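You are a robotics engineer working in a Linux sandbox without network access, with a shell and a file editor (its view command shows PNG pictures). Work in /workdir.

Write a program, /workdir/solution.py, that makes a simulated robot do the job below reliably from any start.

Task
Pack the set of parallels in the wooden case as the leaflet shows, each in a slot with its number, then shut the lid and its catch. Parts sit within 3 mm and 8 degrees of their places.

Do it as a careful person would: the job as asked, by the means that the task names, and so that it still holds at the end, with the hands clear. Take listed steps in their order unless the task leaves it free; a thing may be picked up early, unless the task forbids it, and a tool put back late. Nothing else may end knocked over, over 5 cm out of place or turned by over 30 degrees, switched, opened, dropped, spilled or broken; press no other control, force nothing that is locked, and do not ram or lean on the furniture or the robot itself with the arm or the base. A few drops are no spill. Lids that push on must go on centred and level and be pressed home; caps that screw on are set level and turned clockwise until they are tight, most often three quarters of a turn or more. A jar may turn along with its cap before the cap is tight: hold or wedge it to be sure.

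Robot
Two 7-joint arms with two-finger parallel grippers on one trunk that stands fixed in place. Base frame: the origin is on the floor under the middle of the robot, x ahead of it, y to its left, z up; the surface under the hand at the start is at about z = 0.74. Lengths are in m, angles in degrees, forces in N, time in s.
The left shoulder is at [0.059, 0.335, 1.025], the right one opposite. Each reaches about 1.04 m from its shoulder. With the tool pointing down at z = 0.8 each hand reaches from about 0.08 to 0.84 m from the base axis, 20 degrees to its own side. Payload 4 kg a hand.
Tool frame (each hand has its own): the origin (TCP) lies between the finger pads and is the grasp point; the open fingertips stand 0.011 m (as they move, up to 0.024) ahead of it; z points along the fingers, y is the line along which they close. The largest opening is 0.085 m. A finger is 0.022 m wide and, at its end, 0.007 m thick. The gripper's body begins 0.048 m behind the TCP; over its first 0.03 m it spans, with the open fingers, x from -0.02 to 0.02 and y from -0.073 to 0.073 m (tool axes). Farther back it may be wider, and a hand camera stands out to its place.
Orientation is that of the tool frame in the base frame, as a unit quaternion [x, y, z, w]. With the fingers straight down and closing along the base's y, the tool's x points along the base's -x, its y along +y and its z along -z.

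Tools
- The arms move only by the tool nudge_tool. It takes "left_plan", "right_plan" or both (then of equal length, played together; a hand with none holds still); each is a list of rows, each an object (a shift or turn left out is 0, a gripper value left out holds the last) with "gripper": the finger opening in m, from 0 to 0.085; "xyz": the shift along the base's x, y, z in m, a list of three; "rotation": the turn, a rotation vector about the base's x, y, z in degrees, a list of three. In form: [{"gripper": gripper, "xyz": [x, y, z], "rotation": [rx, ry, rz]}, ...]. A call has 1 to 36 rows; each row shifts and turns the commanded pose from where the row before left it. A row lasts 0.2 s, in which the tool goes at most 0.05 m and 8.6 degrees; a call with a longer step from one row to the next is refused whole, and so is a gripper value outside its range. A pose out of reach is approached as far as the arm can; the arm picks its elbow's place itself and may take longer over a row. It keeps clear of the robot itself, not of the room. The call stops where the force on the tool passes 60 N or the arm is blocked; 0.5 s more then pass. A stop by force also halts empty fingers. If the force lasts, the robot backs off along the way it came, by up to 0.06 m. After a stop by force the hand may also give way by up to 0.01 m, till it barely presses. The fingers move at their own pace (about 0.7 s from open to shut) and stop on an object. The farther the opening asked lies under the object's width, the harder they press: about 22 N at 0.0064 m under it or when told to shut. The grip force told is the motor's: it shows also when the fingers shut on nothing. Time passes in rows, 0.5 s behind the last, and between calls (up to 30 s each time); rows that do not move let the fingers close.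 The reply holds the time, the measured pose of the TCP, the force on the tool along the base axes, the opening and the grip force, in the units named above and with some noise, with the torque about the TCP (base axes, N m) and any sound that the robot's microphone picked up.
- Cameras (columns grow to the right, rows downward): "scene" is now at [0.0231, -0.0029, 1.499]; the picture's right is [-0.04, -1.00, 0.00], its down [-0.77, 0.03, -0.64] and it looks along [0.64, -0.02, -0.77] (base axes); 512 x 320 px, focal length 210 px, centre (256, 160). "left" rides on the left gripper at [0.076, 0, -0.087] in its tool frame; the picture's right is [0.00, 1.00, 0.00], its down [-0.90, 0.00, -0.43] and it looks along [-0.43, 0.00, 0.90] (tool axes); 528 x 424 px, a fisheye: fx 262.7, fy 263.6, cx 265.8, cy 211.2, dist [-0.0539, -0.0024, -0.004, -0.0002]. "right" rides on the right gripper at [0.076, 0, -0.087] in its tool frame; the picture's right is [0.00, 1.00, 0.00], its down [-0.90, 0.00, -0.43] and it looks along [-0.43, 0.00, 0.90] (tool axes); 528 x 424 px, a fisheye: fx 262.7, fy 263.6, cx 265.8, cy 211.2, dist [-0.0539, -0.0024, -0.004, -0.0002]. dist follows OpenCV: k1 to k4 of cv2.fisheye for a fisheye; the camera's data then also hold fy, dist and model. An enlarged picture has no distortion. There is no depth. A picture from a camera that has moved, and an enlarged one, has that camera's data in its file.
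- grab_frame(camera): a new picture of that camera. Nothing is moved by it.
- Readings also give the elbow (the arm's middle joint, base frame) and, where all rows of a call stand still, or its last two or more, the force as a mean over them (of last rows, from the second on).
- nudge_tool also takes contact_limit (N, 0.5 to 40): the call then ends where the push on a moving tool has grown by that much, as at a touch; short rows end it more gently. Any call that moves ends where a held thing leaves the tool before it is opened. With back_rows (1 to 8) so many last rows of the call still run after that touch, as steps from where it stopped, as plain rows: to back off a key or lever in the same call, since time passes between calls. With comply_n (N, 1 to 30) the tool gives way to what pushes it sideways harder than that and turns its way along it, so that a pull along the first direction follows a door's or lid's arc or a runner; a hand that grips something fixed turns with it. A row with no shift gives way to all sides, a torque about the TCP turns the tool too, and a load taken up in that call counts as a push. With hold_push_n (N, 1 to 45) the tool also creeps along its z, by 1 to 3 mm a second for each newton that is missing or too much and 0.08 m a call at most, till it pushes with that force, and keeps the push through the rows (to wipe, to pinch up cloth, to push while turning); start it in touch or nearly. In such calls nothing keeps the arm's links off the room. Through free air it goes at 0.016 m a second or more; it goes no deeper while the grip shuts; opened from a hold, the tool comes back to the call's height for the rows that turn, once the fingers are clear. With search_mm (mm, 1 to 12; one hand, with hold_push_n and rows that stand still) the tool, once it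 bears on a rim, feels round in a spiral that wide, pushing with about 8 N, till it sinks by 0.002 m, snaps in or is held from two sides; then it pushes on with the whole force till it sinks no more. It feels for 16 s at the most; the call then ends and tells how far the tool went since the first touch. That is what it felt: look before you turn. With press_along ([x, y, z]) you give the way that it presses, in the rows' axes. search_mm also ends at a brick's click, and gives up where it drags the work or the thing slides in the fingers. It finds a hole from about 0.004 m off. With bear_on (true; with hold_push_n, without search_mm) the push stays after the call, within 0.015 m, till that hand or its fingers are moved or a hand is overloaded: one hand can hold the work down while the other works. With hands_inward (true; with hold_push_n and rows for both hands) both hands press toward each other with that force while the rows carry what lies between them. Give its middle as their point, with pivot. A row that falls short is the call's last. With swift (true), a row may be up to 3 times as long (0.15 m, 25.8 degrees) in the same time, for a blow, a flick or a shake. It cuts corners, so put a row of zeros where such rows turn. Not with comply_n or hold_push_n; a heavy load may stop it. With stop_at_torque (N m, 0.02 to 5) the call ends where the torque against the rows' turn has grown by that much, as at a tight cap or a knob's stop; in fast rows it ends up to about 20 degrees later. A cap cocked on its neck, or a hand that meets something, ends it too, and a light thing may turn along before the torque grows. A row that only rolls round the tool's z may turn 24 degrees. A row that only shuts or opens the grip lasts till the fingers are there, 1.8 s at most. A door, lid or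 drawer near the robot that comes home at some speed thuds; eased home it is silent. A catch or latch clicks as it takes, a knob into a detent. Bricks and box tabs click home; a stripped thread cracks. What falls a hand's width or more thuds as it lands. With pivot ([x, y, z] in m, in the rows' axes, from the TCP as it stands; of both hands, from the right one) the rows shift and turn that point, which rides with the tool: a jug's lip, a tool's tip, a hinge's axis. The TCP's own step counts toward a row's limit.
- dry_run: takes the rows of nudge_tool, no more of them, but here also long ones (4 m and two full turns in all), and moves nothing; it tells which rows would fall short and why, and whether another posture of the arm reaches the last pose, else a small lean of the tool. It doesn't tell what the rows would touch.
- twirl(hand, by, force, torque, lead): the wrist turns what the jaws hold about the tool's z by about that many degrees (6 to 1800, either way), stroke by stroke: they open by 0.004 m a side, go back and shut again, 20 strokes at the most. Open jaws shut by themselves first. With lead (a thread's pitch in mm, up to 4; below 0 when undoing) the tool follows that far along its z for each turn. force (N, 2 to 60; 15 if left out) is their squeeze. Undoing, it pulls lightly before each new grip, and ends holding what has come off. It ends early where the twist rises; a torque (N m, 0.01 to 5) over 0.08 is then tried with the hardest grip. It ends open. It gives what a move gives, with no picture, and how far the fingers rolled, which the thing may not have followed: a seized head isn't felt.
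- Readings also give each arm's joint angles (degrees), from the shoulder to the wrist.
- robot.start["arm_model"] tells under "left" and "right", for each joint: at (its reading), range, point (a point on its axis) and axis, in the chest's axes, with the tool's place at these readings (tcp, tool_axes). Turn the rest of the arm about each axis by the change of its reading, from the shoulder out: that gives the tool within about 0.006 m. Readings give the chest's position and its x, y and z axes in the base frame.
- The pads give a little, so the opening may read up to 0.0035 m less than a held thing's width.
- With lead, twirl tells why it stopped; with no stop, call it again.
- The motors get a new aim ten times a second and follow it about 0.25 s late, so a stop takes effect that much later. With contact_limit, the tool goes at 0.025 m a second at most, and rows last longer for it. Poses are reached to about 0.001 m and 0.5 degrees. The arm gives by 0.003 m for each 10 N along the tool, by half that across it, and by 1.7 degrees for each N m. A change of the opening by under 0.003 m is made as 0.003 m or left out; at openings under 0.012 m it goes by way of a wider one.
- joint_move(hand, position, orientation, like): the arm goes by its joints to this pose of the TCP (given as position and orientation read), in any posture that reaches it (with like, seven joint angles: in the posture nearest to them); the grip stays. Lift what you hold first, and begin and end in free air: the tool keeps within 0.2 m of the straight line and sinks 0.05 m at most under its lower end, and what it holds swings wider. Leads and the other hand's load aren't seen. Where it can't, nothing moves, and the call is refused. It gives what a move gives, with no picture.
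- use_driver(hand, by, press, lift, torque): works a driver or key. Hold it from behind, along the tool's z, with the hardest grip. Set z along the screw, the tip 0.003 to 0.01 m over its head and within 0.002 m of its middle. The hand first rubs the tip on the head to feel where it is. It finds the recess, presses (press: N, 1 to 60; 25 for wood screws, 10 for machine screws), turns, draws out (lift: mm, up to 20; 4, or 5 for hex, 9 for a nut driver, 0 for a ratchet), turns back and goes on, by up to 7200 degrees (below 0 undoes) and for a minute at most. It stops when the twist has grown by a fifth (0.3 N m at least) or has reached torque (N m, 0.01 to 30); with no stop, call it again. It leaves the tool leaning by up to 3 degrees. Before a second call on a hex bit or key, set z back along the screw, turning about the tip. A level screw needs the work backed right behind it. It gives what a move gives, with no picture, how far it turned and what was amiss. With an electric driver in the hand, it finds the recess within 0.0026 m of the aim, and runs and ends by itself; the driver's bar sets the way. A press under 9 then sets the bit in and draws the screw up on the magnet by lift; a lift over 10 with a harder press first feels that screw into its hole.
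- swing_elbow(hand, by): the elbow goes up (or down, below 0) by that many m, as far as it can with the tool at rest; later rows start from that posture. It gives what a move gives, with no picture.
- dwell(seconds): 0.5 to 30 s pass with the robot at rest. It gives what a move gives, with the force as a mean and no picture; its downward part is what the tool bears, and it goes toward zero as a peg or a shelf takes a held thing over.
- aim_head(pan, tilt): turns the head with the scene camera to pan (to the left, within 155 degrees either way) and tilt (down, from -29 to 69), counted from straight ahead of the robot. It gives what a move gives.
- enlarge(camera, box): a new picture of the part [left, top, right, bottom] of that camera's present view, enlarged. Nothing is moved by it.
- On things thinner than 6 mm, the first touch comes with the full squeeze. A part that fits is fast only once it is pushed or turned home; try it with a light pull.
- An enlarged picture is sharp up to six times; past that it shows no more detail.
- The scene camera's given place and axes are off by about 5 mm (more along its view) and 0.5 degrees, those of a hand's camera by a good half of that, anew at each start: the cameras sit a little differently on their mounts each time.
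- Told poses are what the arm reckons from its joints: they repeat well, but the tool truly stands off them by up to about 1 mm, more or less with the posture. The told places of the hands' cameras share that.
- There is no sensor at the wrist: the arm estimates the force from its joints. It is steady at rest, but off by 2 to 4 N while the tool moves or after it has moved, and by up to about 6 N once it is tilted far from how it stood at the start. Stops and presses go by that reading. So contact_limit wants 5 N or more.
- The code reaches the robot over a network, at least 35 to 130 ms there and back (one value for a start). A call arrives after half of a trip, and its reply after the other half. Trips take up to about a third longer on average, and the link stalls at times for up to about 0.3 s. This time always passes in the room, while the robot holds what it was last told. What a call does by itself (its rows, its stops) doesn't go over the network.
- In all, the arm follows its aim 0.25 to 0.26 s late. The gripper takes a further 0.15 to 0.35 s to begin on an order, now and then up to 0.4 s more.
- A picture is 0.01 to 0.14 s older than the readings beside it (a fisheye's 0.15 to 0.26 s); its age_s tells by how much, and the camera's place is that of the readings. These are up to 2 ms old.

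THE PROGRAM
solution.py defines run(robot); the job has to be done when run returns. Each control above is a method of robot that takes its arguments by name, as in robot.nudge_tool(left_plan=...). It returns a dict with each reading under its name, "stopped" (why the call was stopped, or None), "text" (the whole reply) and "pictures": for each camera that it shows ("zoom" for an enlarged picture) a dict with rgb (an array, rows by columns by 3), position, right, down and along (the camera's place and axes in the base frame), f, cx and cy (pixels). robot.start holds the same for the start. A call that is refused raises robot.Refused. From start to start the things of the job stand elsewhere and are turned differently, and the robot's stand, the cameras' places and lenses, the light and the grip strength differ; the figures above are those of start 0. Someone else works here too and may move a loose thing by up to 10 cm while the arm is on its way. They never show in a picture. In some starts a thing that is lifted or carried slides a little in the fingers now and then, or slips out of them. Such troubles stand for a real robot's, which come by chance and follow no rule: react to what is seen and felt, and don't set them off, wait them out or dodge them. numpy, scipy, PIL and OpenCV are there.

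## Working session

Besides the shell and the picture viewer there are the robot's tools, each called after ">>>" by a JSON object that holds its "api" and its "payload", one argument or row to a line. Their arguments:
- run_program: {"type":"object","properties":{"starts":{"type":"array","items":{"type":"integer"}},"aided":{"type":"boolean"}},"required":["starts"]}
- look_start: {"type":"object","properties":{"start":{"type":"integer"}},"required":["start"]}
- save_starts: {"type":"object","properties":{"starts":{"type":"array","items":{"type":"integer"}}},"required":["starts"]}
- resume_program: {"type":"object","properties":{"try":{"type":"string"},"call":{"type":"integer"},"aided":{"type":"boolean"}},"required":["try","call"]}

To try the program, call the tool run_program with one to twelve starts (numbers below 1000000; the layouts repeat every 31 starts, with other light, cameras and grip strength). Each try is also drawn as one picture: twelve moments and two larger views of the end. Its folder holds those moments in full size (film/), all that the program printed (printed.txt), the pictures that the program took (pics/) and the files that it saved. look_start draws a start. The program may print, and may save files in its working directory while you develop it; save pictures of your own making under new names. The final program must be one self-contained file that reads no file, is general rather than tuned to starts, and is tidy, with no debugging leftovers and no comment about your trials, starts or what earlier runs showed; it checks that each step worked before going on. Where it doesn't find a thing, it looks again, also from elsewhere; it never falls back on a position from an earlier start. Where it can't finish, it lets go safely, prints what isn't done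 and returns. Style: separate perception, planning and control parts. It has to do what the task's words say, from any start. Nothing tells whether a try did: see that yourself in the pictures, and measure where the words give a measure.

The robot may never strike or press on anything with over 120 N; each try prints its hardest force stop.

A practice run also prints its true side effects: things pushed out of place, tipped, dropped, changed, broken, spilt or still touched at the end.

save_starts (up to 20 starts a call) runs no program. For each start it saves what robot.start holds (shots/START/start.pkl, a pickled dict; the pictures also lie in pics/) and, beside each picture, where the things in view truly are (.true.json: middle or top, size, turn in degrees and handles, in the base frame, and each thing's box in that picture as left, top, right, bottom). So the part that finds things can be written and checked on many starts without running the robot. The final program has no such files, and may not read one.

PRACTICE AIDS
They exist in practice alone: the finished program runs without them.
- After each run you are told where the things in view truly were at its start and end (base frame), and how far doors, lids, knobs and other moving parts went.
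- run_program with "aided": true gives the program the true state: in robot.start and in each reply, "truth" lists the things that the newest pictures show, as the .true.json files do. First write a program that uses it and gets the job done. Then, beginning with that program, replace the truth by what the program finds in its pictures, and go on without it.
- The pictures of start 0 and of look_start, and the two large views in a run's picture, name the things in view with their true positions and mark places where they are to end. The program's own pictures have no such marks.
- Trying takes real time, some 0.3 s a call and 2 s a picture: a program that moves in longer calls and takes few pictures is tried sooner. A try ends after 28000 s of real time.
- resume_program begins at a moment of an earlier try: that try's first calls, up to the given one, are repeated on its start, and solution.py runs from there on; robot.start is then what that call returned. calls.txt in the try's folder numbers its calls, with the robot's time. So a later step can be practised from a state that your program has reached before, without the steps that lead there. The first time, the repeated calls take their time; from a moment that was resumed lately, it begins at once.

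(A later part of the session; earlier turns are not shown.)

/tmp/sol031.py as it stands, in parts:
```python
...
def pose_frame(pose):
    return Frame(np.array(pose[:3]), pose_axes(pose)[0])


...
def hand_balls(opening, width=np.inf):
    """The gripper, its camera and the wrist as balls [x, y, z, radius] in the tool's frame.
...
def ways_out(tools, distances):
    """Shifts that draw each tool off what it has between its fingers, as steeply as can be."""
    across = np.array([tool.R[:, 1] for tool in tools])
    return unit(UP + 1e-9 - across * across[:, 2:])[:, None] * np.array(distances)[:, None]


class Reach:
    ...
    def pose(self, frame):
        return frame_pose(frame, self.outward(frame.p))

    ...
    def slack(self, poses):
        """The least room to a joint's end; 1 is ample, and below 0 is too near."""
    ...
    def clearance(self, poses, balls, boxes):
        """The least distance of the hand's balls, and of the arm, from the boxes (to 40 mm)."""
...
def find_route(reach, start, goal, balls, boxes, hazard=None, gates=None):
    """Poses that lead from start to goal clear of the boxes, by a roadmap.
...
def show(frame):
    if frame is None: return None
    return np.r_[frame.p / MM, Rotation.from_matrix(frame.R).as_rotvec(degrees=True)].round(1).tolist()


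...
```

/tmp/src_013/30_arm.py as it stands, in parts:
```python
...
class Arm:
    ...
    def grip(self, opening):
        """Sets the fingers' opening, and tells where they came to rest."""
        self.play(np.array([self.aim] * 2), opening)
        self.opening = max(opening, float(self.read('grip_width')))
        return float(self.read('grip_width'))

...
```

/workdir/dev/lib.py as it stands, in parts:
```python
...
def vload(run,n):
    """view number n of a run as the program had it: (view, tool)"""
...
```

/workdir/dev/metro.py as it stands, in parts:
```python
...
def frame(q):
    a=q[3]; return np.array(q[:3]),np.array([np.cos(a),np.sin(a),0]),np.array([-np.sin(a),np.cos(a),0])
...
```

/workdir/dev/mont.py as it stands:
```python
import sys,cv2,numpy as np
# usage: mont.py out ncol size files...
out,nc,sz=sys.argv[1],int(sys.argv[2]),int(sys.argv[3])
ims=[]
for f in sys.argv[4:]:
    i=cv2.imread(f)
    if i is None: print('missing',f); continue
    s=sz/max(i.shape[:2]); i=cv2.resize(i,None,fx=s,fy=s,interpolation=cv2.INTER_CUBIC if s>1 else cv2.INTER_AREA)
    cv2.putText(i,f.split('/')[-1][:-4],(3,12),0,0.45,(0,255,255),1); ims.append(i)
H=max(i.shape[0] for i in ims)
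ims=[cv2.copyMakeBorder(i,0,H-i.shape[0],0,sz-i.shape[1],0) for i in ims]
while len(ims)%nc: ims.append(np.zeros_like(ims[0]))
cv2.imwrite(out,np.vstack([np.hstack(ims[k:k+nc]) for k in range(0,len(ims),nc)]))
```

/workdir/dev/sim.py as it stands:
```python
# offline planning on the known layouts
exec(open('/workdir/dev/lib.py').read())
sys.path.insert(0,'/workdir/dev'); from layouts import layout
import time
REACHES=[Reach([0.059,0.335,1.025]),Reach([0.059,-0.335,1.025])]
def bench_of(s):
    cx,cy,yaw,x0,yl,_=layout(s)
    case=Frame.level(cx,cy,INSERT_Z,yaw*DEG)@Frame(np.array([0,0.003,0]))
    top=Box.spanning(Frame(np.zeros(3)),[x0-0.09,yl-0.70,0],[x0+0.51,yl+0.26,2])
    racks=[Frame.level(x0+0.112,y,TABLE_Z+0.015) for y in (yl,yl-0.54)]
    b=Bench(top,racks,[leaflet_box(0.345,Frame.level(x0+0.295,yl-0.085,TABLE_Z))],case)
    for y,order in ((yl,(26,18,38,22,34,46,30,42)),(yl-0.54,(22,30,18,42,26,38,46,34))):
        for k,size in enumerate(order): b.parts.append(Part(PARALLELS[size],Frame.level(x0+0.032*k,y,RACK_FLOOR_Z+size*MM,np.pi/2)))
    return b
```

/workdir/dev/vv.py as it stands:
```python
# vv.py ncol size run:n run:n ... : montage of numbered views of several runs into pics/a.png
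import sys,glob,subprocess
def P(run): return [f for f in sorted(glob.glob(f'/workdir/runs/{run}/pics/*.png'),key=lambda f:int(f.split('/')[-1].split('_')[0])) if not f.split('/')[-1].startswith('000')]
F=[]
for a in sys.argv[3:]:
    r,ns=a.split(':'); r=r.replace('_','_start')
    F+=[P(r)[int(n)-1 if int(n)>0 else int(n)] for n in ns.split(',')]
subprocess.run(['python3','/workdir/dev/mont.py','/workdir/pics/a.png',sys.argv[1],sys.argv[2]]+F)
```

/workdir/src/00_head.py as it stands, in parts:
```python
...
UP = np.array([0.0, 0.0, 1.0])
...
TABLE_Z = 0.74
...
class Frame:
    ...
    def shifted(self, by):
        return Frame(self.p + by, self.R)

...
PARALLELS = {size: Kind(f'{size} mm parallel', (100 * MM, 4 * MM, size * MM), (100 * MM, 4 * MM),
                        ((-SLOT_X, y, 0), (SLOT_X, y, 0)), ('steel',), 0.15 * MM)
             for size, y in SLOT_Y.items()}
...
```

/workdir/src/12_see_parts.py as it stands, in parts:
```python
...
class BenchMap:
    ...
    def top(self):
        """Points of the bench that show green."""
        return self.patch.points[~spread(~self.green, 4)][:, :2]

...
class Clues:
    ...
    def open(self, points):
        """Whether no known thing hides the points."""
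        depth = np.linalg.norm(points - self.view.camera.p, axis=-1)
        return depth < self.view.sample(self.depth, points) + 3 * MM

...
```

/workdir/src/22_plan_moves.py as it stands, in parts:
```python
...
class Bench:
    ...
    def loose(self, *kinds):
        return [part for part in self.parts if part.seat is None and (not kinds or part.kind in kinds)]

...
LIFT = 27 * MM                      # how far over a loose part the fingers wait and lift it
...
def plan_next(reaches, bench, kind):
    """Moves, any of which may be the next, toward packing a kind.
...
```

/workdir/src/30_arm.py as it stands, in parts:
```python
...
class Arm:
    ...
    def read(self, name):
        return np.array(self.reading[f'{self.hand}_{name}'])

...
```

```bash
cd /workdir && for s in 249 250 251 252 256 262 263 265 267 277 278; do echo == $s; grep "TROUBLE\|!!\|PUSH\|STOPPED\|DRAG\|UNTWIST" runs/037_start$s/log.txt | cut -c1-170; done; echo; echo ==270; awk '$1>480' runs/037_start270/log.txt | cut -c1-220 | head -60
```

```text
== 249
 172.3 v025 DRAG [array([-0.075,  0.   ,  0.   ])] 1.0914319134647643
 210.3 v035 DRAG [] None
 310.6 v048 TROUBLE the 42 mm parallel does not sit right in its place
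 767.2 v103 !! right None ['heard: click'] False [  6.4  69.4 -13.6  45.8 -20.2  62.9 -12.5]
== 250
 193.0 v029 DRAG [array([-0.05,  0.  ,  0.  ])] 1.14629966644377
 220.3 v036 DRAG [] None
 792.9 v101 !! right None ['heard: click'] False [ 11.1  70.5   2.4  48.  -48.9  61.1  -0.7]
== 251
 231.6 v029 DRAG [array([-0.025,  0.   ,  0.   ])] 0.9812227283805469
 255.5 v034 DRAG [] None
 373.0 v047 !! right stopped in row 3 (right hand): the held thing left the tool; the commanded pose is now the measured one [] False [ -5.   46.2 -24.8  85.8  22.5  53.1
 374.4 v047 TROUBLE the 42 mm parallel slipped out of the fingers
 925.9 v104 !! right None ['heard: click'] False [ 24.2  64.2  21.9  51.1 -34.   62.9 -56.7]
== 252
 203.7 v025 DRAG [array([-0.125, -0.025,  0.   ])] 1.3992256932160791
 250.7 v040 DRAG [] None
 796.3 v105 !! right None ['heard: click'] False [  3.9  71.5 -11.5  40.  -21.5  70.5  -5.8]
== 256
 164.8 v020 PUSH behind [-84. -48.   0.] tool z [ 0.71  0.41 -0.57] went [ 1. -0.  0.] [-0.8  1.3  1.1]
 166.0 v020 TROUBLE the oilstone had to be pushed
 205.0 v024 PUSH behind [-84. -48.   0.] tool z [ 0.71  0.41 -0.57] went [-83. -47.   1.] [0.6 2.9 0.5]
 206.2 v024 TROUBLE the oilstone had to be pushed
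 272.0 v032 DRAG [array([-0.025,  0.025,  0.   ])] 1.082416089791205
 295.4 v038 DRAG [] None
 935.1 v103 !! left None ['heard: click'] False [ 28.3  63.4  19.4  55.5 -36.7  48.  -63.7]
== 262
 216.0 v029 DRAG [array([-0.   ,  0.025,  0.   ])] 1.0361492711253528
 242.2 v034 DRAG [] None
 637.8 v083 !! right stopped in row 3 (right hand): the held thing left the tool; the commanded pose is now the measured one [] False [ 25.8  36.4  21.4 107.8 -20.   39.2
 639.2 v083 TROUBLE the 22 mm parallel slipped out of the fingers
 847.9 v104 !! left None ['heard: click'] False [  3.1  72.7 -23.6  40.5  -8.8  62.3 -21.8]
== 263
 213.6 v026 DRAG [array([-0.025, -0.025,  0.   ])] 1.004683499043567
 239.5 v032 DRAG [] None
 813.7 v097 !! left None ['heard: click'] False [  5.9  67.4  -8.8  44.9 -13.6  71.5  -7.6]
== 265
 218.9 v026 DRAG [array([-0.025,  0.   ,  0.   ])] 1.0820097617006348
 242.4 v031 DRAG [] None
 878.9 v096 !! right None ['heard: click'] False [ 25.8  66.5  18.1  44.4 -28.3  63.7 -73.4]
== 267
 176.5 v025 DRAG [array([-0.15 , -0.025,  0.   ])] 1.4855990310589027
 220.1 v043 DRAG [] None
 777.8 v108 !! left None ['heard: click'] False [  8.3  72.4  -9.3  44.7 -36.5  58.1  -7. ]
== 277
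 178.0 v025 DRAG [array([-0.   ,  0.025,  0.   ]), array([-0.075,  0.   ,  0.   ])] 1.0034740248964071
 225.7 v038 DRAG [] None
 819.1 v103 !! left None ['heard: click'] False [ 25.2  61.6  24.1  57.8 -37.2  64.5 -34.9]
== 278
 203.9 v026 DRAG [array([-0.05,  0.  ,  0.  ])] 1.0454215333253267
 237.7 v033 DRAG [] None
 316.5 v042 !! left stopped in row 3 (left hand): the held thing left the tool; the commanded pose is now the measured one [] False [ 5.4 69.8 -5.9 27.9  5.2 82.5 81.8]
 317.9 v042 TROUBLE the 42 mm parallel slipped out of the fingers
 388.7 v050 PUSH behind [  0. -67.   0.] tool z [ 0.24 -0.24 -0.94] went [  0. -16.   0.] [-0.2 -1.4  0. ]
 389.9 v050 TROUBLE the 42 mm parallel had to be pushed
 415.3 v054 PUSH behind [  0. -47.   0.] tool z [ 0.24 -0.24 -0.94] went [  2. -28.   4.] [-1.   1.4  0.2]
 416.5 v054 TROUBLE the 42 mm parallel had to be pushed
 445.2 v058 PUSH behind [ -1. -47.   0.] tool z [ 0.23 -0.25 -0.94] went [ -2. -47.   0.] [-1.9  0.9  1.7]
 447.1 v058 TROUBLE the 42 mm parallel had to be pushed
 464.4 v062 TROUBLE the 42 mm parallel could not be packed
 641.0 v083 !! right stopped in row 3 (right hand): the held thing left the tool; the commanded pose is now the measured one [] False [ 0.3 41.7 -6.2 91.5  6.2 47.  80.8]
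 642.5 v083 TROUBLE the 30 mm parallel slipped out of the fingers
 899.4 v115 PUSH behind [  0. -47.   0.] tool z [ 0.24 -0.24 -0.94] went [ -0. -47.   1.] [-0.2  1.3  1. ]
 900.6 v115 TROUBLE the 42 mm parallel had to be pushed
 937.2 v119 PUSH drag [-30.   3.   0.] tool z [ 0.22 -0.26 -0.94] went [-27.   2.  -1.] [0.8 0.4 5.2]
 938.4 v119 TROUBLE the 42 mm parallel had to be pushed
1075.7 v129 !! right None ['heard: click'] False [ -2.   71.4 -30.7  46.7  -2.2  61.  -19.2]

==270
 481.0 v060   stage True [0.2, 0.4, 0.4, 0.1, -0.1, -0.0] [ 2.  -2.9  0.8]
 482.3 v060   stage True [0.1, -0.3, -1.3, -0.3, 0.3, -0.1] [ 2.3 -2.8 -0.3]
 485.0 v060   stage True [-0.5, 0.3, 0.6, 0.1, 0.1, 0.1] [ 2.8  1.8 -1.1]
 486.8 v060   seat [0.4, 0.3, -0.9, 0.2, -0.1, 0.0] [0.  3.8 8.5]
 493.6 v061   case [0.3, -0.4, -0.1, 0.0, 0.0, 0.0]
 493.6 v061   seated [0.64 0.32 0.35 0.3  0.32 0.19]
 498.1 v062 TAKE 42 mm parallel left [0.1, 0.2, -0.1, 0.0, -0.0, -0.1] 0.62 cost 0.98 grip [0.0, 0.0, 3.9]
 502.2 v062   pinch 0.0039 [ 0.8 -3.4  0.3]
 509.6 v063   case [-0.4, 0.4, 0.0, 0.0, 0.0, 0.0]
 509.6 v063   held [(0.63, [-0.1, 0.1, -0.4, -0.0, -0.0, -0.0]), (0.61, [-0.2, 0.1, -0.9, -0.0, 0.0, -0.0]), (0.5, [-0.3, 0.1, -1.0, -0.0, 0.1, -0.0])]
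 512.8 v064   case [0.0, 0.1, 0.1, 0.0, 0.0, 0.1]
 512.8 v064   held [(0.63, [0.1, 0.2, -0.2, -0.0, -0.0, -0.0]), (0.59, [-0.3, 0.1, -0.8, -0.0, 0.0, -0.0]), (0.49, [-0.3, 0.2, -1.0, -0.0, 0.6, -0.0])]
 514.7 v064   stage True [0.3, 0.4, 0.2, 0.3, 0.4, -0.2] [ 2.  -1.9  0.4]
 515.9 v064   stage True [0.1, -0.6, 0.7, -0.0, -0.0, -0.3] [ 2.2 -1.8  0.1]
 518.6 v064   stage True [-0.7, 0.3, -1.1, -0.2, -0.4, 0.3] [1.8 1.  0.9]
 520.4 v064   seat [0.6, 0.2, -0.3, -0.2, -0.4, 0.1] [-2.2  3.6 13.9]
 527.2 v065   case [0.3, -0.3, -0.1, 0.0, 0.0, -0.0]
 527.2 v065   seated [0.63 0.29 0.31 0.11 0.42 0.12]
 535.8 v066 TAKE 42 mm parallel right [-0.1, 0.3, -0.1, -0.0, -0.0, -0.0] 0.58 cost 1.0 grip [0.0, 0.0, 3.9]
 539.7 v066   pinch 0.0039 [ 0.3 -0.6  1.6]
 546.8 v067   case [0.5, 0.7, 0.0, 0.0, 0.0, -0.2]
 546.8 v067   held [(0.51, [0.2, 0.2, -0.5, 0.0, -0.0, -0.0]), (0.49, [0.1, 0.1, -1.0, 0.0, 0.0, -0.0]), (0.38, [-0.0, 0.1, -1.1, 0.0, 0.1, -0.0])]
 549.9 v068   case [-0.1, 0.2, -0.1, 0.0, 0.0, -0.1]
 549.9 v068   held [(0.56, [0.4, 0.1, -0.3, -0.0, -0.1, 0.0]), (0.52, [0.2, 0.1, -0.8, -0.0, -0.0, 0.0]), (0.43, [0.0, 0.1, -1.1, -0.0, 0.3, 0.0])]
 552.0 v068   stage True [-0.5, -0.2, 0.5, 0.1, -0.1, 0.1] [ 0.3 -1.7  0.7]
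 553.2 v068   stage True [0.2, 0.8, -0.5, 0.1, -0.1, 0.1] [ 0.9 -2.1  0.2]
 555.9 v068   stage True [-0.5, -0.6, 0.5, 0.1, 0.0, 0.2] [-3.9 -2.2  0. ]
 557.7 v068   seat [0.8, -0.7, -0.2, -0.1, -0.1, 0.1] [-6.3 -4.3 11.9]
 564.3 v069   case [-0.3, -0.2, -0.0, 0.0, 0.0, -0.0]
 564.3 v069   seated [0.59 0.27 0.43 0.07 0.47 0.1 ]
 568.0 v070 TAKE 38 mm parallel right [0.6, 0.0, -0.1, 0.0, -0.0, 0.0] 0.58 cost 1.05 grip [0.0, 0.0, 3.9]
 571.7 v070   pinch 0.0039 [0.  0.7 1.2]
 578.4 v071   case [0.4, 0.1, 0.1, 0.0, 0.0, 0.0]
 578.4 v071   held [(0.59, [-0.1, 0.1, 0.1, -0.0, 0.0, 0.1]), (0.52, [-0.5, 0.1, -0.8, -0.0, 0.4, 0.0]), (0.45, [0.4, 0.1, 1.2, -0.0, -0.6, 0.1])]
 581.5 v072   case [-0.1, 0.0, -0.0, 0.0, 0.0, 0.1]
 581.5 v072   held [(0.61, [0.1, 0.1, 0.2, -0.0, 0.1, 0.0]), (0.54, [-0.5, 0.1, -0.8, -0.0, 0.4, 0.0]), (0.48, [-0.4, 0.1, -0.6, -0.0, 0.8, 0.0])]
 583.3 v072   stage True [0.3, 0.3, -0.4, 0.2, -0.0, -0.1] [ 0.3 -0.8  0.8]
 584.6 v072   stage True [0.4, -0.5, 0.2, 0.1, -0.1, 0.4] [ 0.1 -0.9 -0.5]
 587.2 v072   stage True [-0.3, -0.4, 0.6, -0.2, -0.1, 0.0] [-1.2 -0.5  0.4]
 589.1 v072   seat [0.8, -0.4, -0.3, -0.2, -0.0, 0.0] [-2.9 -3.6 12.2]
 595.7 v073   case [-0.2, -0.3, -0.0, 0.0, 0.0, -0.0]
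 595.7 v073   seated [0.64 0.4  0.46 0.25 0.37 0.09]
 604.0 v074 TAKE 38 mm parallel left [0.5, -0.3, -0.3, -0.0, -0.0, -0.2] 0.59 cost 1.0 grip [0.0, 0.0, 3.9]
 607.9 v074   pinch 0.0039 [ 1.9 -0.7  2.5]
 615.5 v075   case [-0.5, -0.3, 0.0, 0.0, 0.0, 0.0]
 615.5 v075   held [(0.43, [-0.4, 0.2, 0.1, -0.0, 0.0, -0.0]), (0.47, [-0.8, 0.3, -1.6, -0.0, -0.0, -0.1]), (0.36, [-0.8, 0.3, -1.6, -0.0, -0.0, -0.1])]
 618.7 v076   case [-0.0, -0.1, 0.1, 0.0, 0.0, 0.1]
 618.7 v076   held [(0.65, [-0.4, 0.1, -0.9, 0.0, -0.1, 0.0]), (0.61, [-0.5, 0.1, -1.4, 0.0, 0.0, 0.0]), (0.51, [-0.7, 0.1, -1.6, -0.0, 0.3, -0.0])]
 620.6 v076   stage True [0.5, 0.4, -0.2, 0.0, 0.3, 0.2] [ 0.5 -0.8  0.6]
 621.9 v076   stage True [-0.4, 0.3, 0.6, -0.3, -0.1, -0.3] [ 1.7 -1.1  1.2]
 624.6 v076   stage True [-0.4, -0.3, -0.9, 0.2, 0.3, 0.2] [2.4 0.8 0.7]
 626.4 v076   seat [0.7, -0.1, -0.7, 0.3, 0.2, 0.2] [-1.2  4.5 10.7]
 633.2 v077   case [0.2, -0.1, -0.1, 0.0, 0.0, 0.0]
 633.2 v077   seated [0.66 0.49 0.42 0.29 0.51 0.13]
 637.1 v078 TAKE 34 mm parallel left [0.3, -0.4, -0.3, 0.0, -0.0, -0.2] 0.64 cost 1.15 grip [0.0, 0.0, 3.9]
 641.0 v078   pinch 0.0039 [ 0.2 -1.5  1.7]
 646.0 v079   case [0.3, -0.4, -0.1, 0.0, 0.0, 0.1]
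 646.0 v079   held [(0.64, [0.5, 0.1, -0.1, 0.0, 0.0, 0.0]), (0.58, [0.1, 0.1, -0.8, 0.0, 0.1, 0.0]), (0.51, [-0.1, 0.1, -1.3, 0.0, 0.9, 0.0])]
 648.3 v079 !! left stopped in row 4 (left hand): the held thing left the tool; the commanded pose is now the measured one [] False [27.6 49.7  3.5 71.2 -3.2 59.3 68.9]
 649.8 v079 TROUBLE the 34 mm parallel slipped out of the fingers
```

```bash
cd /workdir && awk '$1>645' runs/037_start270/log.txt | cut -c1-220 | head -40; echo; grep "TROUBLE\|!!\|PUSH\|STOPPED\|DRAG\|UNTWIST" runs/037_start270/log.txt | head -20| cut -c1-200;  tail -30 runs/037_start270/calls.txt; python3 dev/vv.py 3 420 037_270:79,80,81,82,83,84
```

```text
 646.0 v079   case [0.3, -0.4, -0.1, 0.0, 0.0, 0.1]
 646.0 v079   held [(0.64, [0.5, 0.1, -0.1, 0.0, 0.0, 0.0]), (0.58, [0.1, 0.1, -0.8, 0.0, 0.1, 0.0]), (0.51, [-0.1, 0.1, -1.3, 0.0, 0.9, 0.0])]
 648.3 v079 !! left stopped in row 4 (left hand): the held thing left the tool; the commanded pose is now the measured one [] False [27.6 49.7  3.5 71.2 -3.2 59.3 68.9]
 649.8 v079 TROUBLE the 34 mm parallel slipped out of the fingers
 668.1 v083   guess 34 mm parallel 0.39 0.4 [0.599 0.07  0.779] [-0.01  0.54  0.84] 0.8 True
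 668.1 v083   guess 34 mm parallel 0.27 -0.2 [0.59  0.072 0.785] [0. 0. 1.] 0.42 False
 668.1 v083   guess 34 mm parallel 0.22 0.28 [0.599 0.072 0.779] [0.08 0.53 0.84] 0.78 True
 668.1 v083   guess 34 mm parallel 0.21 0.19 [0.589 0.07  0.782] [ 0. -0.  1.] 0.55 False
 668.1 v083   guess 34 mm parallel 0.2 0.35 [0.599 0.071 0.78 ] [ 0.    0.55 -0.84] 0.81 True
 668.1 v083   guess 34 mm parallel 0.2 0.17 [0.589 0.068 0.784] [-0.07 -0.05  1.  ] 0.46 True
 668.1 v083 FOUND 34 mm parallel near [0.5905 0.0708] 4 moved []
 688.6 v084 TAKE 34 mm parallel right [0.5, -0.1, -0.1, -0.0, -0.0, 0.0] 0.56 cost 1.2 grip [0.0, 0.0, 3.9]
 692.5 v084   pinch 0.0039 [ 0.1 -1.4  1.4]
 698.0 v085   case [-0.2, 1.0, 0.1, 0.0, 0.0, -0.2]
 698.0 v085   held [(0.52, [0.0, 0.2, -0.2, -0.0, -0.0, 0.0]), (0.49, [-0.2, 0.2, -0.8, -0.0, 0.0, 0.0]), (0.38, [-0.3, 0.2, -1.0, -0.0, 0.2, 0.0])]
 701.1 v086   case [0.2, -0.1, -0.1, 0.0, 0.0, -0.0]
 701.1 v086   held [(0.61, [0.1, 0.2, -0.4, -0.0, -0.1, 0.0]), (0.57, [-0.1, 0.2, -0.9, -0.0, -0.0, 0.0]), (0.47, [-0.4, 0.2, -1.5, -0.0, 0.4, 0.0])]
 702.9 v086   stage True [-0.7, 0.1, -0.6, -0.4, -0.1, 0.2] [-0.4 -0.8 -0.9]
 704.1 v086   stage True [0.5, 0.0, 0.6, 0.1, -0.5, 0.1] [ 0.4 -0.8 -0.8]
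 706.8 v086   stage True [-0.2, -0.2, -0.5, 0.4, 0.2, -0.1] [-0.6 -1.9  0.3]
 708.8 v086   seat [0.8, 0.1, -0.2, 0.4, 0.2, -0.1] [-0.1 -1.8  1.6]
 715.0 v087   case [-0.2, -0.1, 0.1, 0.0, 0.0, 0.0]
 715.0 v087   seated [0.63 0.31 0.39 0.12 0.39 0.11]
 719.5 v087 TROUBLE no clear way for the arm
 719.5 v087 TROUBLE no clear way for the arm
 719.5 v087 TROUBLE no clear way for the arm
 719.5 v087 TROUBLE the 34 mm parallel could not be packed
 719.5 v087 TROUBLE no clear way for the arm
 719.5 v087 TROUBLE no clear way for the arm
 719.5 v087 TROUBLE no clear way for the arm
 719.5 v087 TROUBLE the 30 mm parallel could not be packed
 719.5 v087 TROUBLE no clear way for the arm
 719.5 v087 TROUBLE no clear way for the arm
 719.5 v087 TROUBLE no clear way for the arm
 719.5 v087 TROUBLE the 26 mm parallel could not be packed
 719.5 v087 TROUBLE no clear way for the arm
 719.5 v087 TROUBLE no clear way for the arm
 719.5 v087 TROUBLE no clear way for the arm
 719.5 v087 TROUBLE the 22 mm parallel could not be packed
 719.5 v087 TROUBLE no clear way for the arm

 140.4 v018 !! left stopped in row 10 (left hand): the held thing left the tool; the commanded pose is now the measured one [] False [ 21.7  52.9   6.7  57.9 -19.6  66.8 -68.5]
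 142.1 v018 TROUBLE the oil bottle slipped out of the fingers
 255.5 v032 !! right stopped in row 8 (right hand): the held thing left the tool; the commanded pose is now the measured one [] False [11.2 66.6  4.9 34.5 -4.1 74.  -4.4]
 257.1 v032 TROUBLE the oilstone slipped out of the fingers
 316.7 v038 UNTWIST right [ -72.8   29.4  -80.2   88.1 -150.9  -86.8  172.3]
 316.7 v038 TROUBLE a move of the right arm was refused (it found no way there; nothing moved)
 347.0 v041 DRAG [array([-0.1,  0. ,  0. ])] 1.242890762355575
 365.9 v041 UNTWIST right [ -72.8   29.4  -80.2   88.1 -150.9  -86.8  172.3]
 420.5 v053 DRAG [] None
 648.3 v079 !! left stopped in row 4 (left hand): the held thing left the tool; the commanded pose is now the measured one [] False [27.6 49.7  3.5 71.2 -3.2 59.3 68.9]
 649.8 v079 TROUBLE the 34 mm parallel slipped out of the fingers
 719.5 v087 TROUBLE no clear way for the arm
 719.5 v087 TROUBLE no clear way for the arm
 719.5 v087 TROUBLE no clear way for the arm
 719.5 v087 TROUBLE the 34 mm parallel could not be packed
 719.5 v087 TROUBLE no clear way for the arm
 719.5 v087 TROUBLE no clear way for the arm
 719.5 v087 TROUBLE no clear way for the arm
 719.5 v087 TROUBLE the 30 mm parallel could not be packed
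 719.5 v087 TROUBLE no clear way for the arm
289 648.3 s nudge_tool
290 649.8 s nudge_tool
291 653.2 s nudge_tool
292 653.4 s enlarge
293 659.2 s nudge_tool
294 659.4 s enlarge
295 662.3 s nudge_tool
296 662.4 s enlarge
297 668.1 s nudge_tool
298 668.2 s enlarge
299 684.9 s nudge_tool
300 688.6 s nudge_tool
301 688.7 s enlarge
302 691.1 s nudge_tool
303 692.5 s nudge_tool
304 694.7 s nudge_tool
305 698.0 s nudge_tool
306 698.1 s enlarge
307 701.1 s nudge_tool
308 701.3 s enlarge
309 702.9 s nudge_tool
310 704.1 s nudge_tool
311 706.8 s nudge_tool
312 708.8 s nudge_tool
313 709.9 s nudge_tool
314 711.4 s nudge_tool
315 712.7 s nudge_tool
316 715.0 s nudge_tool
317 715.1 s enlarge
318 719.5 s nudge_tool
```

View /workdir/runs/037_start270/film.png

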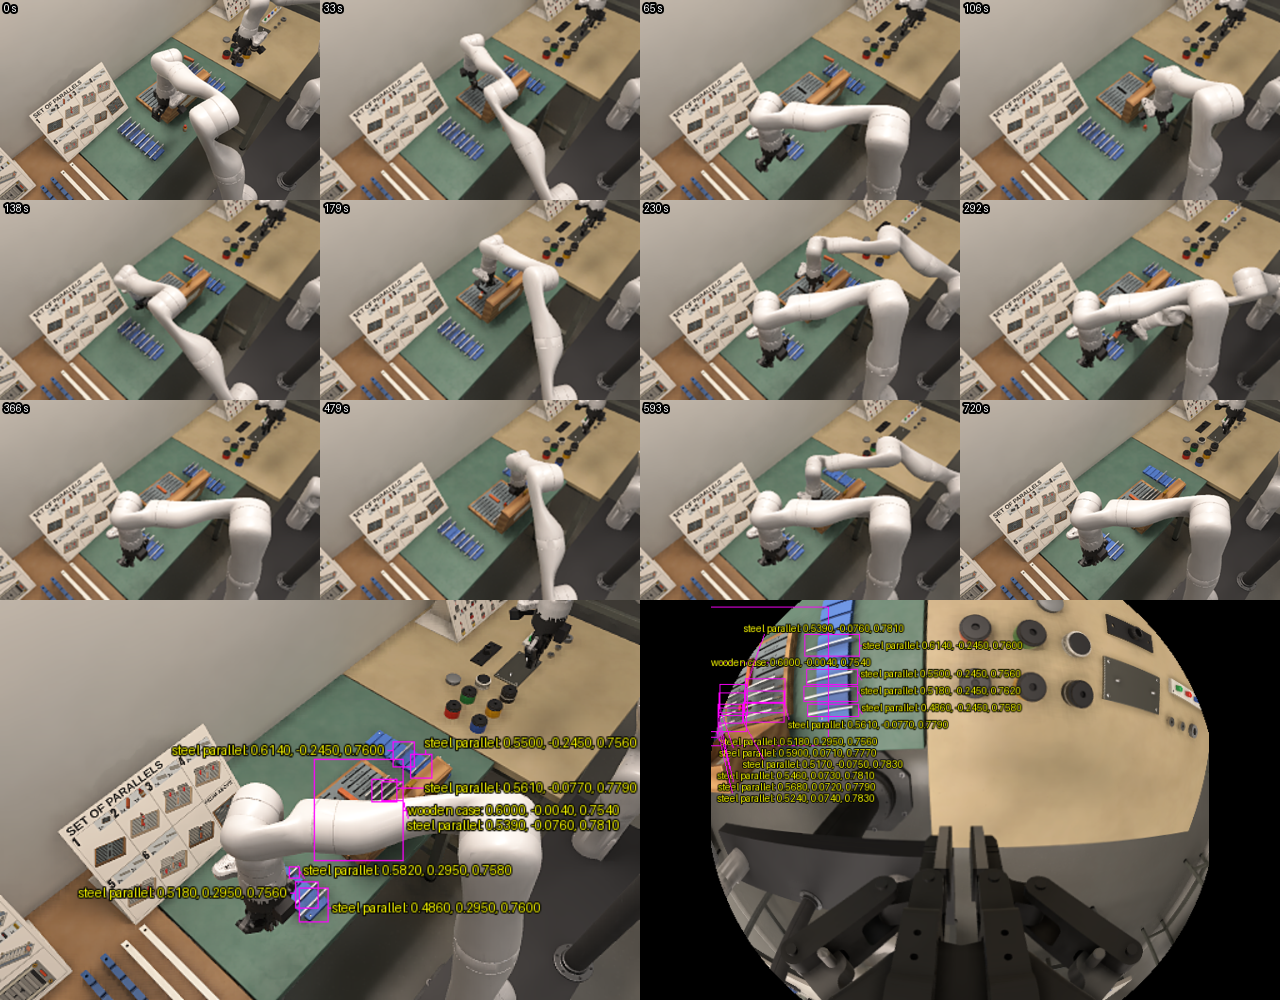

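```bash
cd /workdir && export OMP_NUM_THREADS=1 && cat > /tmp/t2.py <<'E'
exec(open('/workdir/dev/sim.py').read())
v,tool=vload('037_start270',87); b=v.bench
for p in b.parts: print(p.kind.name,p.seat,show(p.frame))
print(b.leaflets[0].frame.p, b.top.frame.p,b.top.half)
ms=plan_next(REACHES,b,PARALLELS[34])
for m in ms:
    print(m.reach.shoulder,m.seat,m.cost,show(m.start))
    out = ways_out([m.start @ m.grip.tool], [LIFT])[0, 0]
    over = m.reach.pose(m.start.shifted(out) @ m.grip.tool)
    start=np.array([0.42,0.48*np.sign(m.reach.shoulder[1]),TABLE_Z+0.33,0,0,0])
    other=[r for r in REACHES if r is not m.reach][0]
    boxes=b.boxes()+other.boxes(pose_frame(start*[1,-1,1,1,1,1]),0.01)
    print(over,m.reach.slack([start,over]),m.reach.clearance([start,over],hand_balls(0.01),boxes))
    print(find_route(m.reach,start,over,hand_balls(0.01),boxes))
E
python3 /tmp/t2.py; sed -n 1,12p runs/037_start270/printed.txt; sed -n 296,302p runs/037_start270/calls.txt
```

```text
30 mm parallel None [518.27, -244.8, 777.0, 0.0, 0.0, 89.87]
26 mm parallel None [613.95, -244.67, 773.0, 0.0, 0.0, 90.09]
18 mm parallel None [550.12, -244.81, 765.0, 0.0, 0.0, 89.9]
22 mm parallel None [486.3, -244.84, 769.0, 0.0, 0.0, 89.87]
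30 mm parallel None [678.27, 295.63, 777.0, 0.0, 0.0, 90.12]
26 mm parallel None [486.76, 295.21, 773.0, 0.0, 0.0, 90.38]
22 mm parallel None [582.53, 295.52, 769.0, 0.0, 0.0, 90.23]
18 mm parallel None [518.72, 295.48, 765.0, 0.0, 0.0, 90.29]
oil bottle 0 [545.42, -1.33, 803.92, 0.0, 0.0, 87.2]
oilstone 0 [625.23, -5.23, 779.92, 0.0, 0.0, 177.2]
46 mm parallel 1 [524.06, 73.7, 805.92, 0.0, 0.0, 87.2]
46 mm parallel 0 [516.84, -73.92, 805.92, 0.0, 0.0, 87.2]
42 mm parallel 0 [538.82, -75.0, 801.92, 0.0, 0.0, 87.2]
42 mm parallel 1 [546.03, 72.63, 801.92, 0.0, 0.0, 87.2]
38 mm parallel 1 [568.01, 71.55, 797.92, 0.0, 0.0, 87.2]
38 mm parallel 0 [560.79, -76.07, 797.92, 0.0, 0.0, 87.2]
34 mm parallel None [590.17, 70.78, 793.41, 25.27, -25.87, -90.09]
34 mm parallel 0 [582.76, -77.14, 793.92, 0.0, 0.0, 87.2]
[0.9309 0.4304 0.8316] [0.7023 0.063  1.    ] [0.2917 0.468  1.    ]
Trouble: the oil bottle slipped out of the fingers.
Trouble: the oilstone slipped out of the fingers.
Trouble: a move of the right arm was refused (it found no way there; nothing moved).
Trouble: the 34 mm parallel slipped out of the fingers.
Trouble: no clear way for the arm.
Trouble: no clear way for the arm.
Trouble: no clear way for the arm.
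Trouble: the 34 mm parallel could not be packed.
Trouble: no clear way for the arm.
Trouble: no clear way for the arm.
Trouble: no clear way for the arm.
Trouble: the 30 mm parallel could not be packed.
296 662.4 s enlarge
297 668.1 s nudge_tool
298 668.2 s enlarge
299 684.9 s nudge_tool
300 688.6 s nudge_tool
301 688.7 s enlarge
302 691.1 s nudge_toolTraceback (most recent call last):
  File "/tmp/t2.py", line 7, in <module>
    print(m.reach.shoulder,m.seat,m.cost,show(m.start))
                           ^^^^^^
AttributeError: 'Nudge' object has no attribute 'seat'
```

```bash
cd /workdir && export OMP_NUM_THREADS=1 && cat > /tmp/t2.py <<'E'
exec(open('/workdir/dev/sim.py').read())
v,tool=vload('037_start270',87); b=v.bench
b.loose(PARALLELS[34])[0].astray=True
for size in (34,30):
  ms=plan_next(REACHES,b,PARALLELS[size])
  for m in ms:
    print(size,type(m).__name__,m.part.kind.name,m.reach.shoulder,m.cost)
    if isinstance(m,Move):
        print(m.seat,show(m.start),show(m.grip.tool),m.onward is not None, m.grip.opening)
        out = ways_out([m.start @ m.grip.tool], [LIFT])[0, 0]
        over = m.reach.pose(m.start.shifted(out) @ m.grip.tool); op=m.grip.opening
    else:
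        over=m.reach.pose(m.tool.shifted(LIFT*UP)); op=0
    start=np.array([0.42,0.48*np.sign(m.reach.shoulder[1]),TABLE_Z+0.33,0,0,0])
    other=[r for r in REACHES if r is not m.reach][0]
    boxes=b.boxes()+other.boxes(pose_frame(start*[1,-1,1,1,1,1]),0.01)
    balls=np.vstack([hand_balls(0.01),hand_balls(op)])
    print(over,m.reach.slack([start,over]),m.reach.clearance([start,over],balls,boxes))
    try: print(len(find_route(m.reach,start,over,balls,boxes)))
    except Trouble as t: print(t)
E
python3 /tmp/t2.py; sed -n 170,424p src/12_see_parts.py
```

```text
34 Move 34 mm parallel [0.059 0.335 1.025] 6.341499703990851
1 [590.17, 70.78, 793.41, 25.27, -25.87, -90.09] [-62.33, 0.0, -0.69, 163.14, 0.0, 76.07] False 0.01
[ 0.579   0.1338  0.816  -1.889   0.3651 -0.9212] [ 3.2742 -0.0708] [ 0.04   -0.0004]
no clear way for the arm
30 Move 34 mm parallel [0.059 0.335 1.025] 6.341499703990851
1 [590.17, 70.78, 793.41, 25.27, -25.87, -90.09] [-62.33, 0.0, -0.69, 163.14, 0.0, 76.07] False 0.01
[ 0.579   0.1338  0.816  -1.889   0.3651 -0.9212] [ 3.2742 -0.0708] [ 0.04   -0.0004]
no clear way for the arm
    """The parts that best explain such fits, with at most a pair of each size."""
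    clear = np.array([[clear for _, clear in fits] for fits in found]).reshape(-1, len(SIZES))
    rows, columns = linear_sum_assignment(np.repeat(clear, 2, axis=1), maximize=True)
    return [Part(PARALLELS[SIZES[k]], found[row][k][0]) for row, k in zip(rows, columns // 2)]


# ---- searching for a part that may lie anyhow -----------------------------------------
def sightings(view, kind, top, screens):
    """Points of the bench where a wide picture has the colour of a kind, with the areas."""
    beyond = np.array([-15 if 'steel' in kind.colours else 45, -15]) * MM    # the floor is grey too
    height = kind.height / 2 if kind.is_round else 10 * MM
    patch = Patch(Frame(np.r_[top.frame.p[:2], TABLE_Z + height]), top.half[:2] + beyond, 1.5 * MM)
    mask = view.sample(blanked(view, view.mask(kind.colours), screens), patch.points) > 0.5
    for blob in blobs(spread(mask, 3), 100):
        solid = blob & ~spread(~mask, 1)
        if solid.sum() > 5:
            yield patch.points[solid].mean(axis=0), (blob & mask).sum() * patch.step ** 2


def frame_along(origin, x):
    """A frame with a given x axis and a level y axis."""
    y = unit(np.cross(UP, x) + 1e-9)
    return Frame(origin, np.array([x, y, np.cross(x, y)]).T)


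def gaps(points, boxes):
    return np.min([box.distance(points) for box in boxes], axis=0)


def block_edges(half, step):
    """Points along the twelve edges of a block, and for each the axis along which it runs."""
    points, runs = [], []
    for run, signs in itertools.product(range(3), itertools.product((-1, 1), repeat=2)):
        ticks = np.linspace(-1, 1, int(2 * half[run] / step) + 2)[1:-1]
        points += [np.insert(np.array(signs, float), run, tick) * half for tick in ticks]
        runs += [run] * len(ticks)
    return np.array(points), np.array(runs)


class Clues:
    """An enlarged picture, with what the known things hide in it and which edges they explain."""

    def __init__(self, view, fixtures, parts):
        self.view, size = view, np.array(view.rgb.shape[1::-1])
        grid = np.dstack(np.meshgrid(*[np.arange(1, count, 3) for count in size]))
        rays = unit(np.dstack([(grid - view.centre) / view.focal, np.ones(grid.shape[:2])])) @ view.camera.R.T
        boxes = [part.box() for part in parts]
        depth = np.min([box.entry(view.camera.p, rays) for box in fixtures + boxes + view.fingers], axis=0)
        self.depth = cv2.resize(np.float32(np.minimum(depth, 2)), size, interpolation=cv2.INTER_NEAREST)
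        known = np.zeros(size[::-1], bool)
        for box in boxes:
            points = box.frame(block_edges(box.half, MM)[0])
            pixels = view.project(points[self.open(points[None])[0]])
            columns, rows = pixels.round().clip(0, size - 1).astype(int).T
            known[rows, columns] = True
        self.fresh = np.float32(1 - 0.85 * spread(known, 3))

    def open(self, points):
        """Whether no known thing hides the points."""
        depth = np.linalg.norm(points - self.view.camera.p, axis=-1)
        return depth < self.view.sample(self.depth, points) + 3 * MM

    def edges(self, points, along):
        """How clearly edges show at the points, and how much that tells."""
        return self.view.edges(points, along), self.open(points) * self.view.sample(self.fresh, points)


def free_edges(clues, length, colours, solids):
    """Frames on edges of a length and colour that no known thing explains, x along them."""
    ends = []
    for a, b in itertools.combinations([clue.view for clue in clues], 2):
        normals = unit(np.cross(b.lines[:, 0], b.lines[:, 1]))
        depths = normals @ (b.camera.p - a.camera.p) / (a.lines @ normals.T)
        ends.append((a.camera.p + a.lines[:, :, None] * depths[..., None]).swapaxes(1, 2).reshape(-1, 2, 3))
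    ends = np.vstack(ends)
    middles, spans = ends.mean(axis=1), ends[:, 1] - ends[:, 0]
    sizes = np.linalg.norm(spans, axis=1)
    heights = middles[:, 2] - TABLE_Z
    likely = (heights > 0) & (heights < 0.11) & (sizes > 0.25 * length) & (sizes < 1.1 * length)
    likely[likely] = gaps(middles[likely], solids) > 0.5 * MM
    if not likely.any():
        return []
    middles, ways = middles[likely, None][:30000], unit(spans[likely, None])[:30000]
    points = middles + ways * np.linspace(-length, length, 81)[:, None]
    clear, weight = np.array([clue.edges(points, ways) for clue in clues]).swapaxes(0, 1)
    clear *= [clue.view.sample(np.float32(spread(clue.view.mask(colours), 3)), points) for clue in clues]
    support = ((clear * weight).sum(axis=0) + 0.1) / (weight.sum(axis=0) + 1)
    scores = sliding_window_view(support, 45, axis=1) @ np.r_[-2, -2, np.ones(41), -2, -2] / 41
    frames = []
    for k in np.argsort(-scores.max(axis=1))[:600]:
        middle, way = points[k, scores[k].argmax() + 22], ways[k, 0]
        tips = middle + np.outer([-0.5, 0.5], length * way)
        apart = (np.abs(frame.local(tips) * [0.04, 1, 1]).max() > 2.5 * MM for frame in frames)
        if len(frames) < 24 and all(apart):
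            frames.append(frame_along(middle, way))
    return frames


def rate_blocks(clues, kind, frames):
    """How much blocks at some frames explain of the pictures.

    Steel faces that look up are bright and plain, with clear edges; the others mirror the bench.
    """
    half = np.array(kind.size) / 2
    axes = np.array([frame.R for frame in frames])
    middles = np.array([frame.p for frame in frames]) - half[2] * axes[:, :, 2]
    local, runs = block_edges(half, 5 * MM)
    normals = np.sign(local) * (1 - np.eye(3)[runs])
    inner = half * list(itertools.product(np.linspace(-0.9, 0.9, 10), (-1, 1), (-0.65, -0.2, 0.2, 0.65)))
    total = 0.0
    for clue in clues:
        eyes = np.einsum('ni,nij->nj', clue.view.camera.p - middles, axes)[:, None]
        facing = normals * unit(eyes - local)
        expected = 0.12 + 0.3 * np.clip(normals * axes[:, None, 2] * (facing > 0), 0, 1).max(axis=-1)
        points = middles[:, None] + local @ axes.transpose(0, 2, 1)
        clear, weight = clue.edges(points, axes[:, :, runs].swapaxes(1, 2))
        total = total + ((clear - expected) * weight * np.clip(facing.max(axis=-1) / 0.25, 0, 1)).sum(axis=1)
        points, side = middles[:, None] + inner @ axes.transpose(0, 2, 1), np.sign(inner[:, 1])
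        weight = clue.open(points) * np.clip(side * axes[:, 2:, 1], 0, 1) * (side * unit(eyes)[..., 1] > 0.25)
        clear = np.maximum(*[clue.view.edges(points, axes[:, None, :, run]) for run in (0, 2)])
        total = total - (clear * weight).sum(axis=1)
    return total / len(clues) / 40


def resting_frames(edge, run, kind, solids, floors):
    """Frames in which a block rests on known things, with an edge along one of its axes there."""
    half, order = np.array(kind.size) / 2, np.roll(np.arange(3), run)
    axes = np.vstack([edge.R @ turn(np.outer(np.arange(0, 360, 3) * DEG, [1, 0, 0]))[:, :, order]] * 2)
    corners = np.repeat([[0, 1, 1], [0, -1, 1]], 120, axis=0)[:, order] * half
    middles = edge.p - np.einsum('nij,nj->ni', axes, corners)
    points = middles[:, None] + Box(Frame(np.zeros(3)), half).points(12 * MM) @ axes.transpose(0, 2, 1)
    near = [boxes[:1] + [box for box in boxes if box.distance(edge.p) < 0.11] for boxes in (floors, solids)]
    under, around = [gaps(points, boxes).min(axis=1) for boxes in near]
    rests = (under > -2.5 * MM) & (around < 4 * MM)
    return [Frame(middle + half[2] * R[:, 2], R) for middle, R in zip(middles[rests], axes[rests])]


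def nudged_frames(part):
    """Frames in which an upright part may be after a knock: slid along or tipped sideways."""
    foot = part.frame(-part.kind.height * UP)
    return [part.frame.turned(roll * DEG * part.frame.R[:, 0], foot).shifted(slide * MM * part.frame.R[:, 0])
            for roll in np.arange(-24, 24.1, 1.5) for slide in range(-20, 21, 4)]


def bottle_guesses(views, near, screens):
    """Frames in which the pictures may show the oil bottle, by its red cap and amber body."""
    def carve(colours, middle, half):
        masks = [blanked(view, view.mask(colours), screens) for view in views]
        patch = Patch(Frame(np.r_[middle[:2], TABLE_Z]), (half, half), 1.5 * MM)
        points = patch.points + np.arange(0, 0.09, 1.5 * MM)[:, None, None, None] * UP
        flat = points.reshape(-1, points.shape[2], 3)
        votes = np.sum([view.sample(mask, flat) > 0.5 for view, mask in zip(views, masks)], axis=0)
        return points, votes.reshape(points.shape[:3])

    points, votes = carve(('cap', 'stone'), near, 0.12)
    fill = uniform_filter(votes ** 2.0, 7) - uniform_filter(votes ** 2.0, 21)
    if fill.max() < 1:
        return []
    cap = points[np.unravel_index(fill.argmax(), fill.shape)]
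    cap = points[(np.linalg.norm(points - cap, axis=-1) < 12 * MM) & (votes == votes.max())].mean(axis=0)
    points, votes = carve(('oil',), cap, 0.04)
    body = points[(np.linalg.norm(points - cap, axis=-1) < 40 * MM) & (votes >= max(votes.max(), 2))]
    ways = [UP, *unit((cap - body.mean(axis=0)) * [[1, 1, 1], [1, 1, 0]])] if len(body) else [UP]
    return [frame_along(cap + CAP_HEIGHT / 2 * way, way) @ Frame(np.zeros(3), turn([0.0, np.pi / 2, 0.0]))
            for way in ways]


def flipped(kind, frame):
    return frame @ Frame(-kind.height * UP, turn([np.pi, 0.0, 0.0]))


def ink_under_top(views, kind, frame):
    """How much print shows where a parallel has its number, just under its top."""
    ink = []
    for view in views:
        face = np.array([0.0, np.sign(frame.local(view.camera.p)[1]) * kind.size[1] / 2, -5 * MM])
        patch = Patch(frame @ Frame(face, turn([np.pi / 2, 0.0, 0.0])), (7 * MM, 1.5 * MM), 0.25 * MM)
        ink.append(brightness(view.colours(patch.points)).std())
    return np.median(ink)


def settled(kind, frame):
    """The frame made level and set on the floor under it, as far as it nearly is so."""
    corners, axis = kind.box(frame).points(), np.abs(frame.R[2]).argmax()
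    level = frame.turned(upturn(frame.R[:, axis] * np.sign(frame.R[2, axis])), corners.mean(axis=0))
    if np.linalg.norm(kind.box(level).points() - corners, axis=1).max() > 2 * MM:
        return frame
    rises = FLOORS - kind.box(level).points()[:, 2].min()
    rise = rises[np.abs(rises).argmin()]
    return level.shifted(rise * UP) if abs(rise) < 2 * MM else level


def colour_share(views, kind, frame, screens):
    """How much of a block's uppermost face the pictures show, and in the block's colour."""
    half, axis = np.array(kind.size) / 2, np.abs(frame.R[2]).argmax()
    out = np.eye(3)[axis]
    face = Box(kind.box(frame).frame @ Frame(np.sign(frame.R[2, axis]) * half * out), (half - MM) * (1 - out))
    points = face.points(4 * MM)[None]
    return np.mean([view.sample(view.mask(kind.colours), points) * view.shows(points, screens)
                    for view in views])


def find_bottle(views, near, screens):
    """The frame of the oil bottle, however it lies, if some close pictures show it; or None."""
    fits = [fit_part(views, BOTTLE, guess, leeway(2, 2, 3, 6, 6, 6), screens)
            for guess in bottle_guesses(views, near, screens)]
    frame, clear = max(fits, key=lambda fit: fit[1], default=(None, 0.0))
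    return settled(BOTTLE, frame) if clear > 0.33 else None


def is_rightly_sized(clues, kind, frame):
    """Whether no parallel of the next size explains the pictures clearly better."""
    rivals = [rate_blocks(clues, other, [frame, frame @ Frame((other.height - kind.height) * UP)]).max()
              for other in PARALLELS.values() if 0 < abs(other.height - kind.height) < 5 * MM]
    return kind is STONE or max(rivals) < rate_blocks(clues, kind, [frame])[0] + 0.03


def seem_moved(views, bench):
    """The loose blocks whose places some close pictures show, but not the blocks themselves."""
    clues = [Clues(view, bench.furniture(), []) for view in views]
    return [part for part in bench.loose() if not part.kind.is_round
            and sum(view.shows(part.frame.p, bench.screens(without=part), 40) for view in views) > 1
            and rate_blocks(clues, part.kind, [part.frame])[0] < 0.12]


def find_block(views, bench):
    """A block that the bench lacks and some close pictures show, or None."""
    solids, floors, screens = bench.boxes(), bench.boxes(sunk=RECESS_DEPTH), bench.screens()
    clues = [Clues(view, bench.furniture(), bench.parts) for view in views]
    edges, guesses, fits = cache(partial(free_edges, clues, solids=solids)), [], []
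    for kind in bench.missing()[:4]:
        groups = [(0.0, resting_frames(edge, run, kind, solids, floors))
                  for run in ((0,) if kind is STONE else (0, 2))
                  for edge in edges(kind.size[run], kind.colours)]
        groups += [(0.1, nudged_frames(part)) for part in bench.former
                   if part.kind is kind and any(view.shows(part.frame.p) for view in views)]
        for bonus, frames in groups:
            rates = rate_blocks(clues, kind, frames) if frames else np.zeros(1)
            if rates.max() > 0.02:
                guesses.append((rates.max() + bonus, bonus, kind, frames[rates.argmax()]))
    for _, bonus, kind, guess in sorted(guesses, key=lambda guess: -guess[0])[:6]:
        frame = settled(kind, fit_part(views, kind, guess, leeway(2, 0.6, 0.6, 2, 0.7, 0.5), screens)[0])
        rate = rate_blocks(clues, kind, [frame])[0]
        log('  guess', kind.name, round(_, 2), round(rate, 2), kind.box(frame).frame.p.round(3), frame.R[2].round(2), round(float(colour_share(views, kind, frame, screens)), 2), is_rightly_sized(clues, kind, frame))
        if (rate > 0.2 and colour_share(views, kind, frame, screens) > 0.25
                and is_rightly_sized(clues, kind, frame)):
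            fits.append((rate + bonus + 0.04 * (np.abs(frame.R[2]).max() > 0.9999), kind, frame))
    if not fits:
        return None
    rate, kind, frame = max(fits, key=lambda fit: fit[0])
    log(rate=rate)
    ways, lying = (frame, flipped(kind, frame)), kind is not STONE and abs(frame.R[2, 2]) < 0.9
    return Part(kind, max(ways, key=lambda way: ink_under_top(views, kind, way) if lying else way.R[2, 2]))
```

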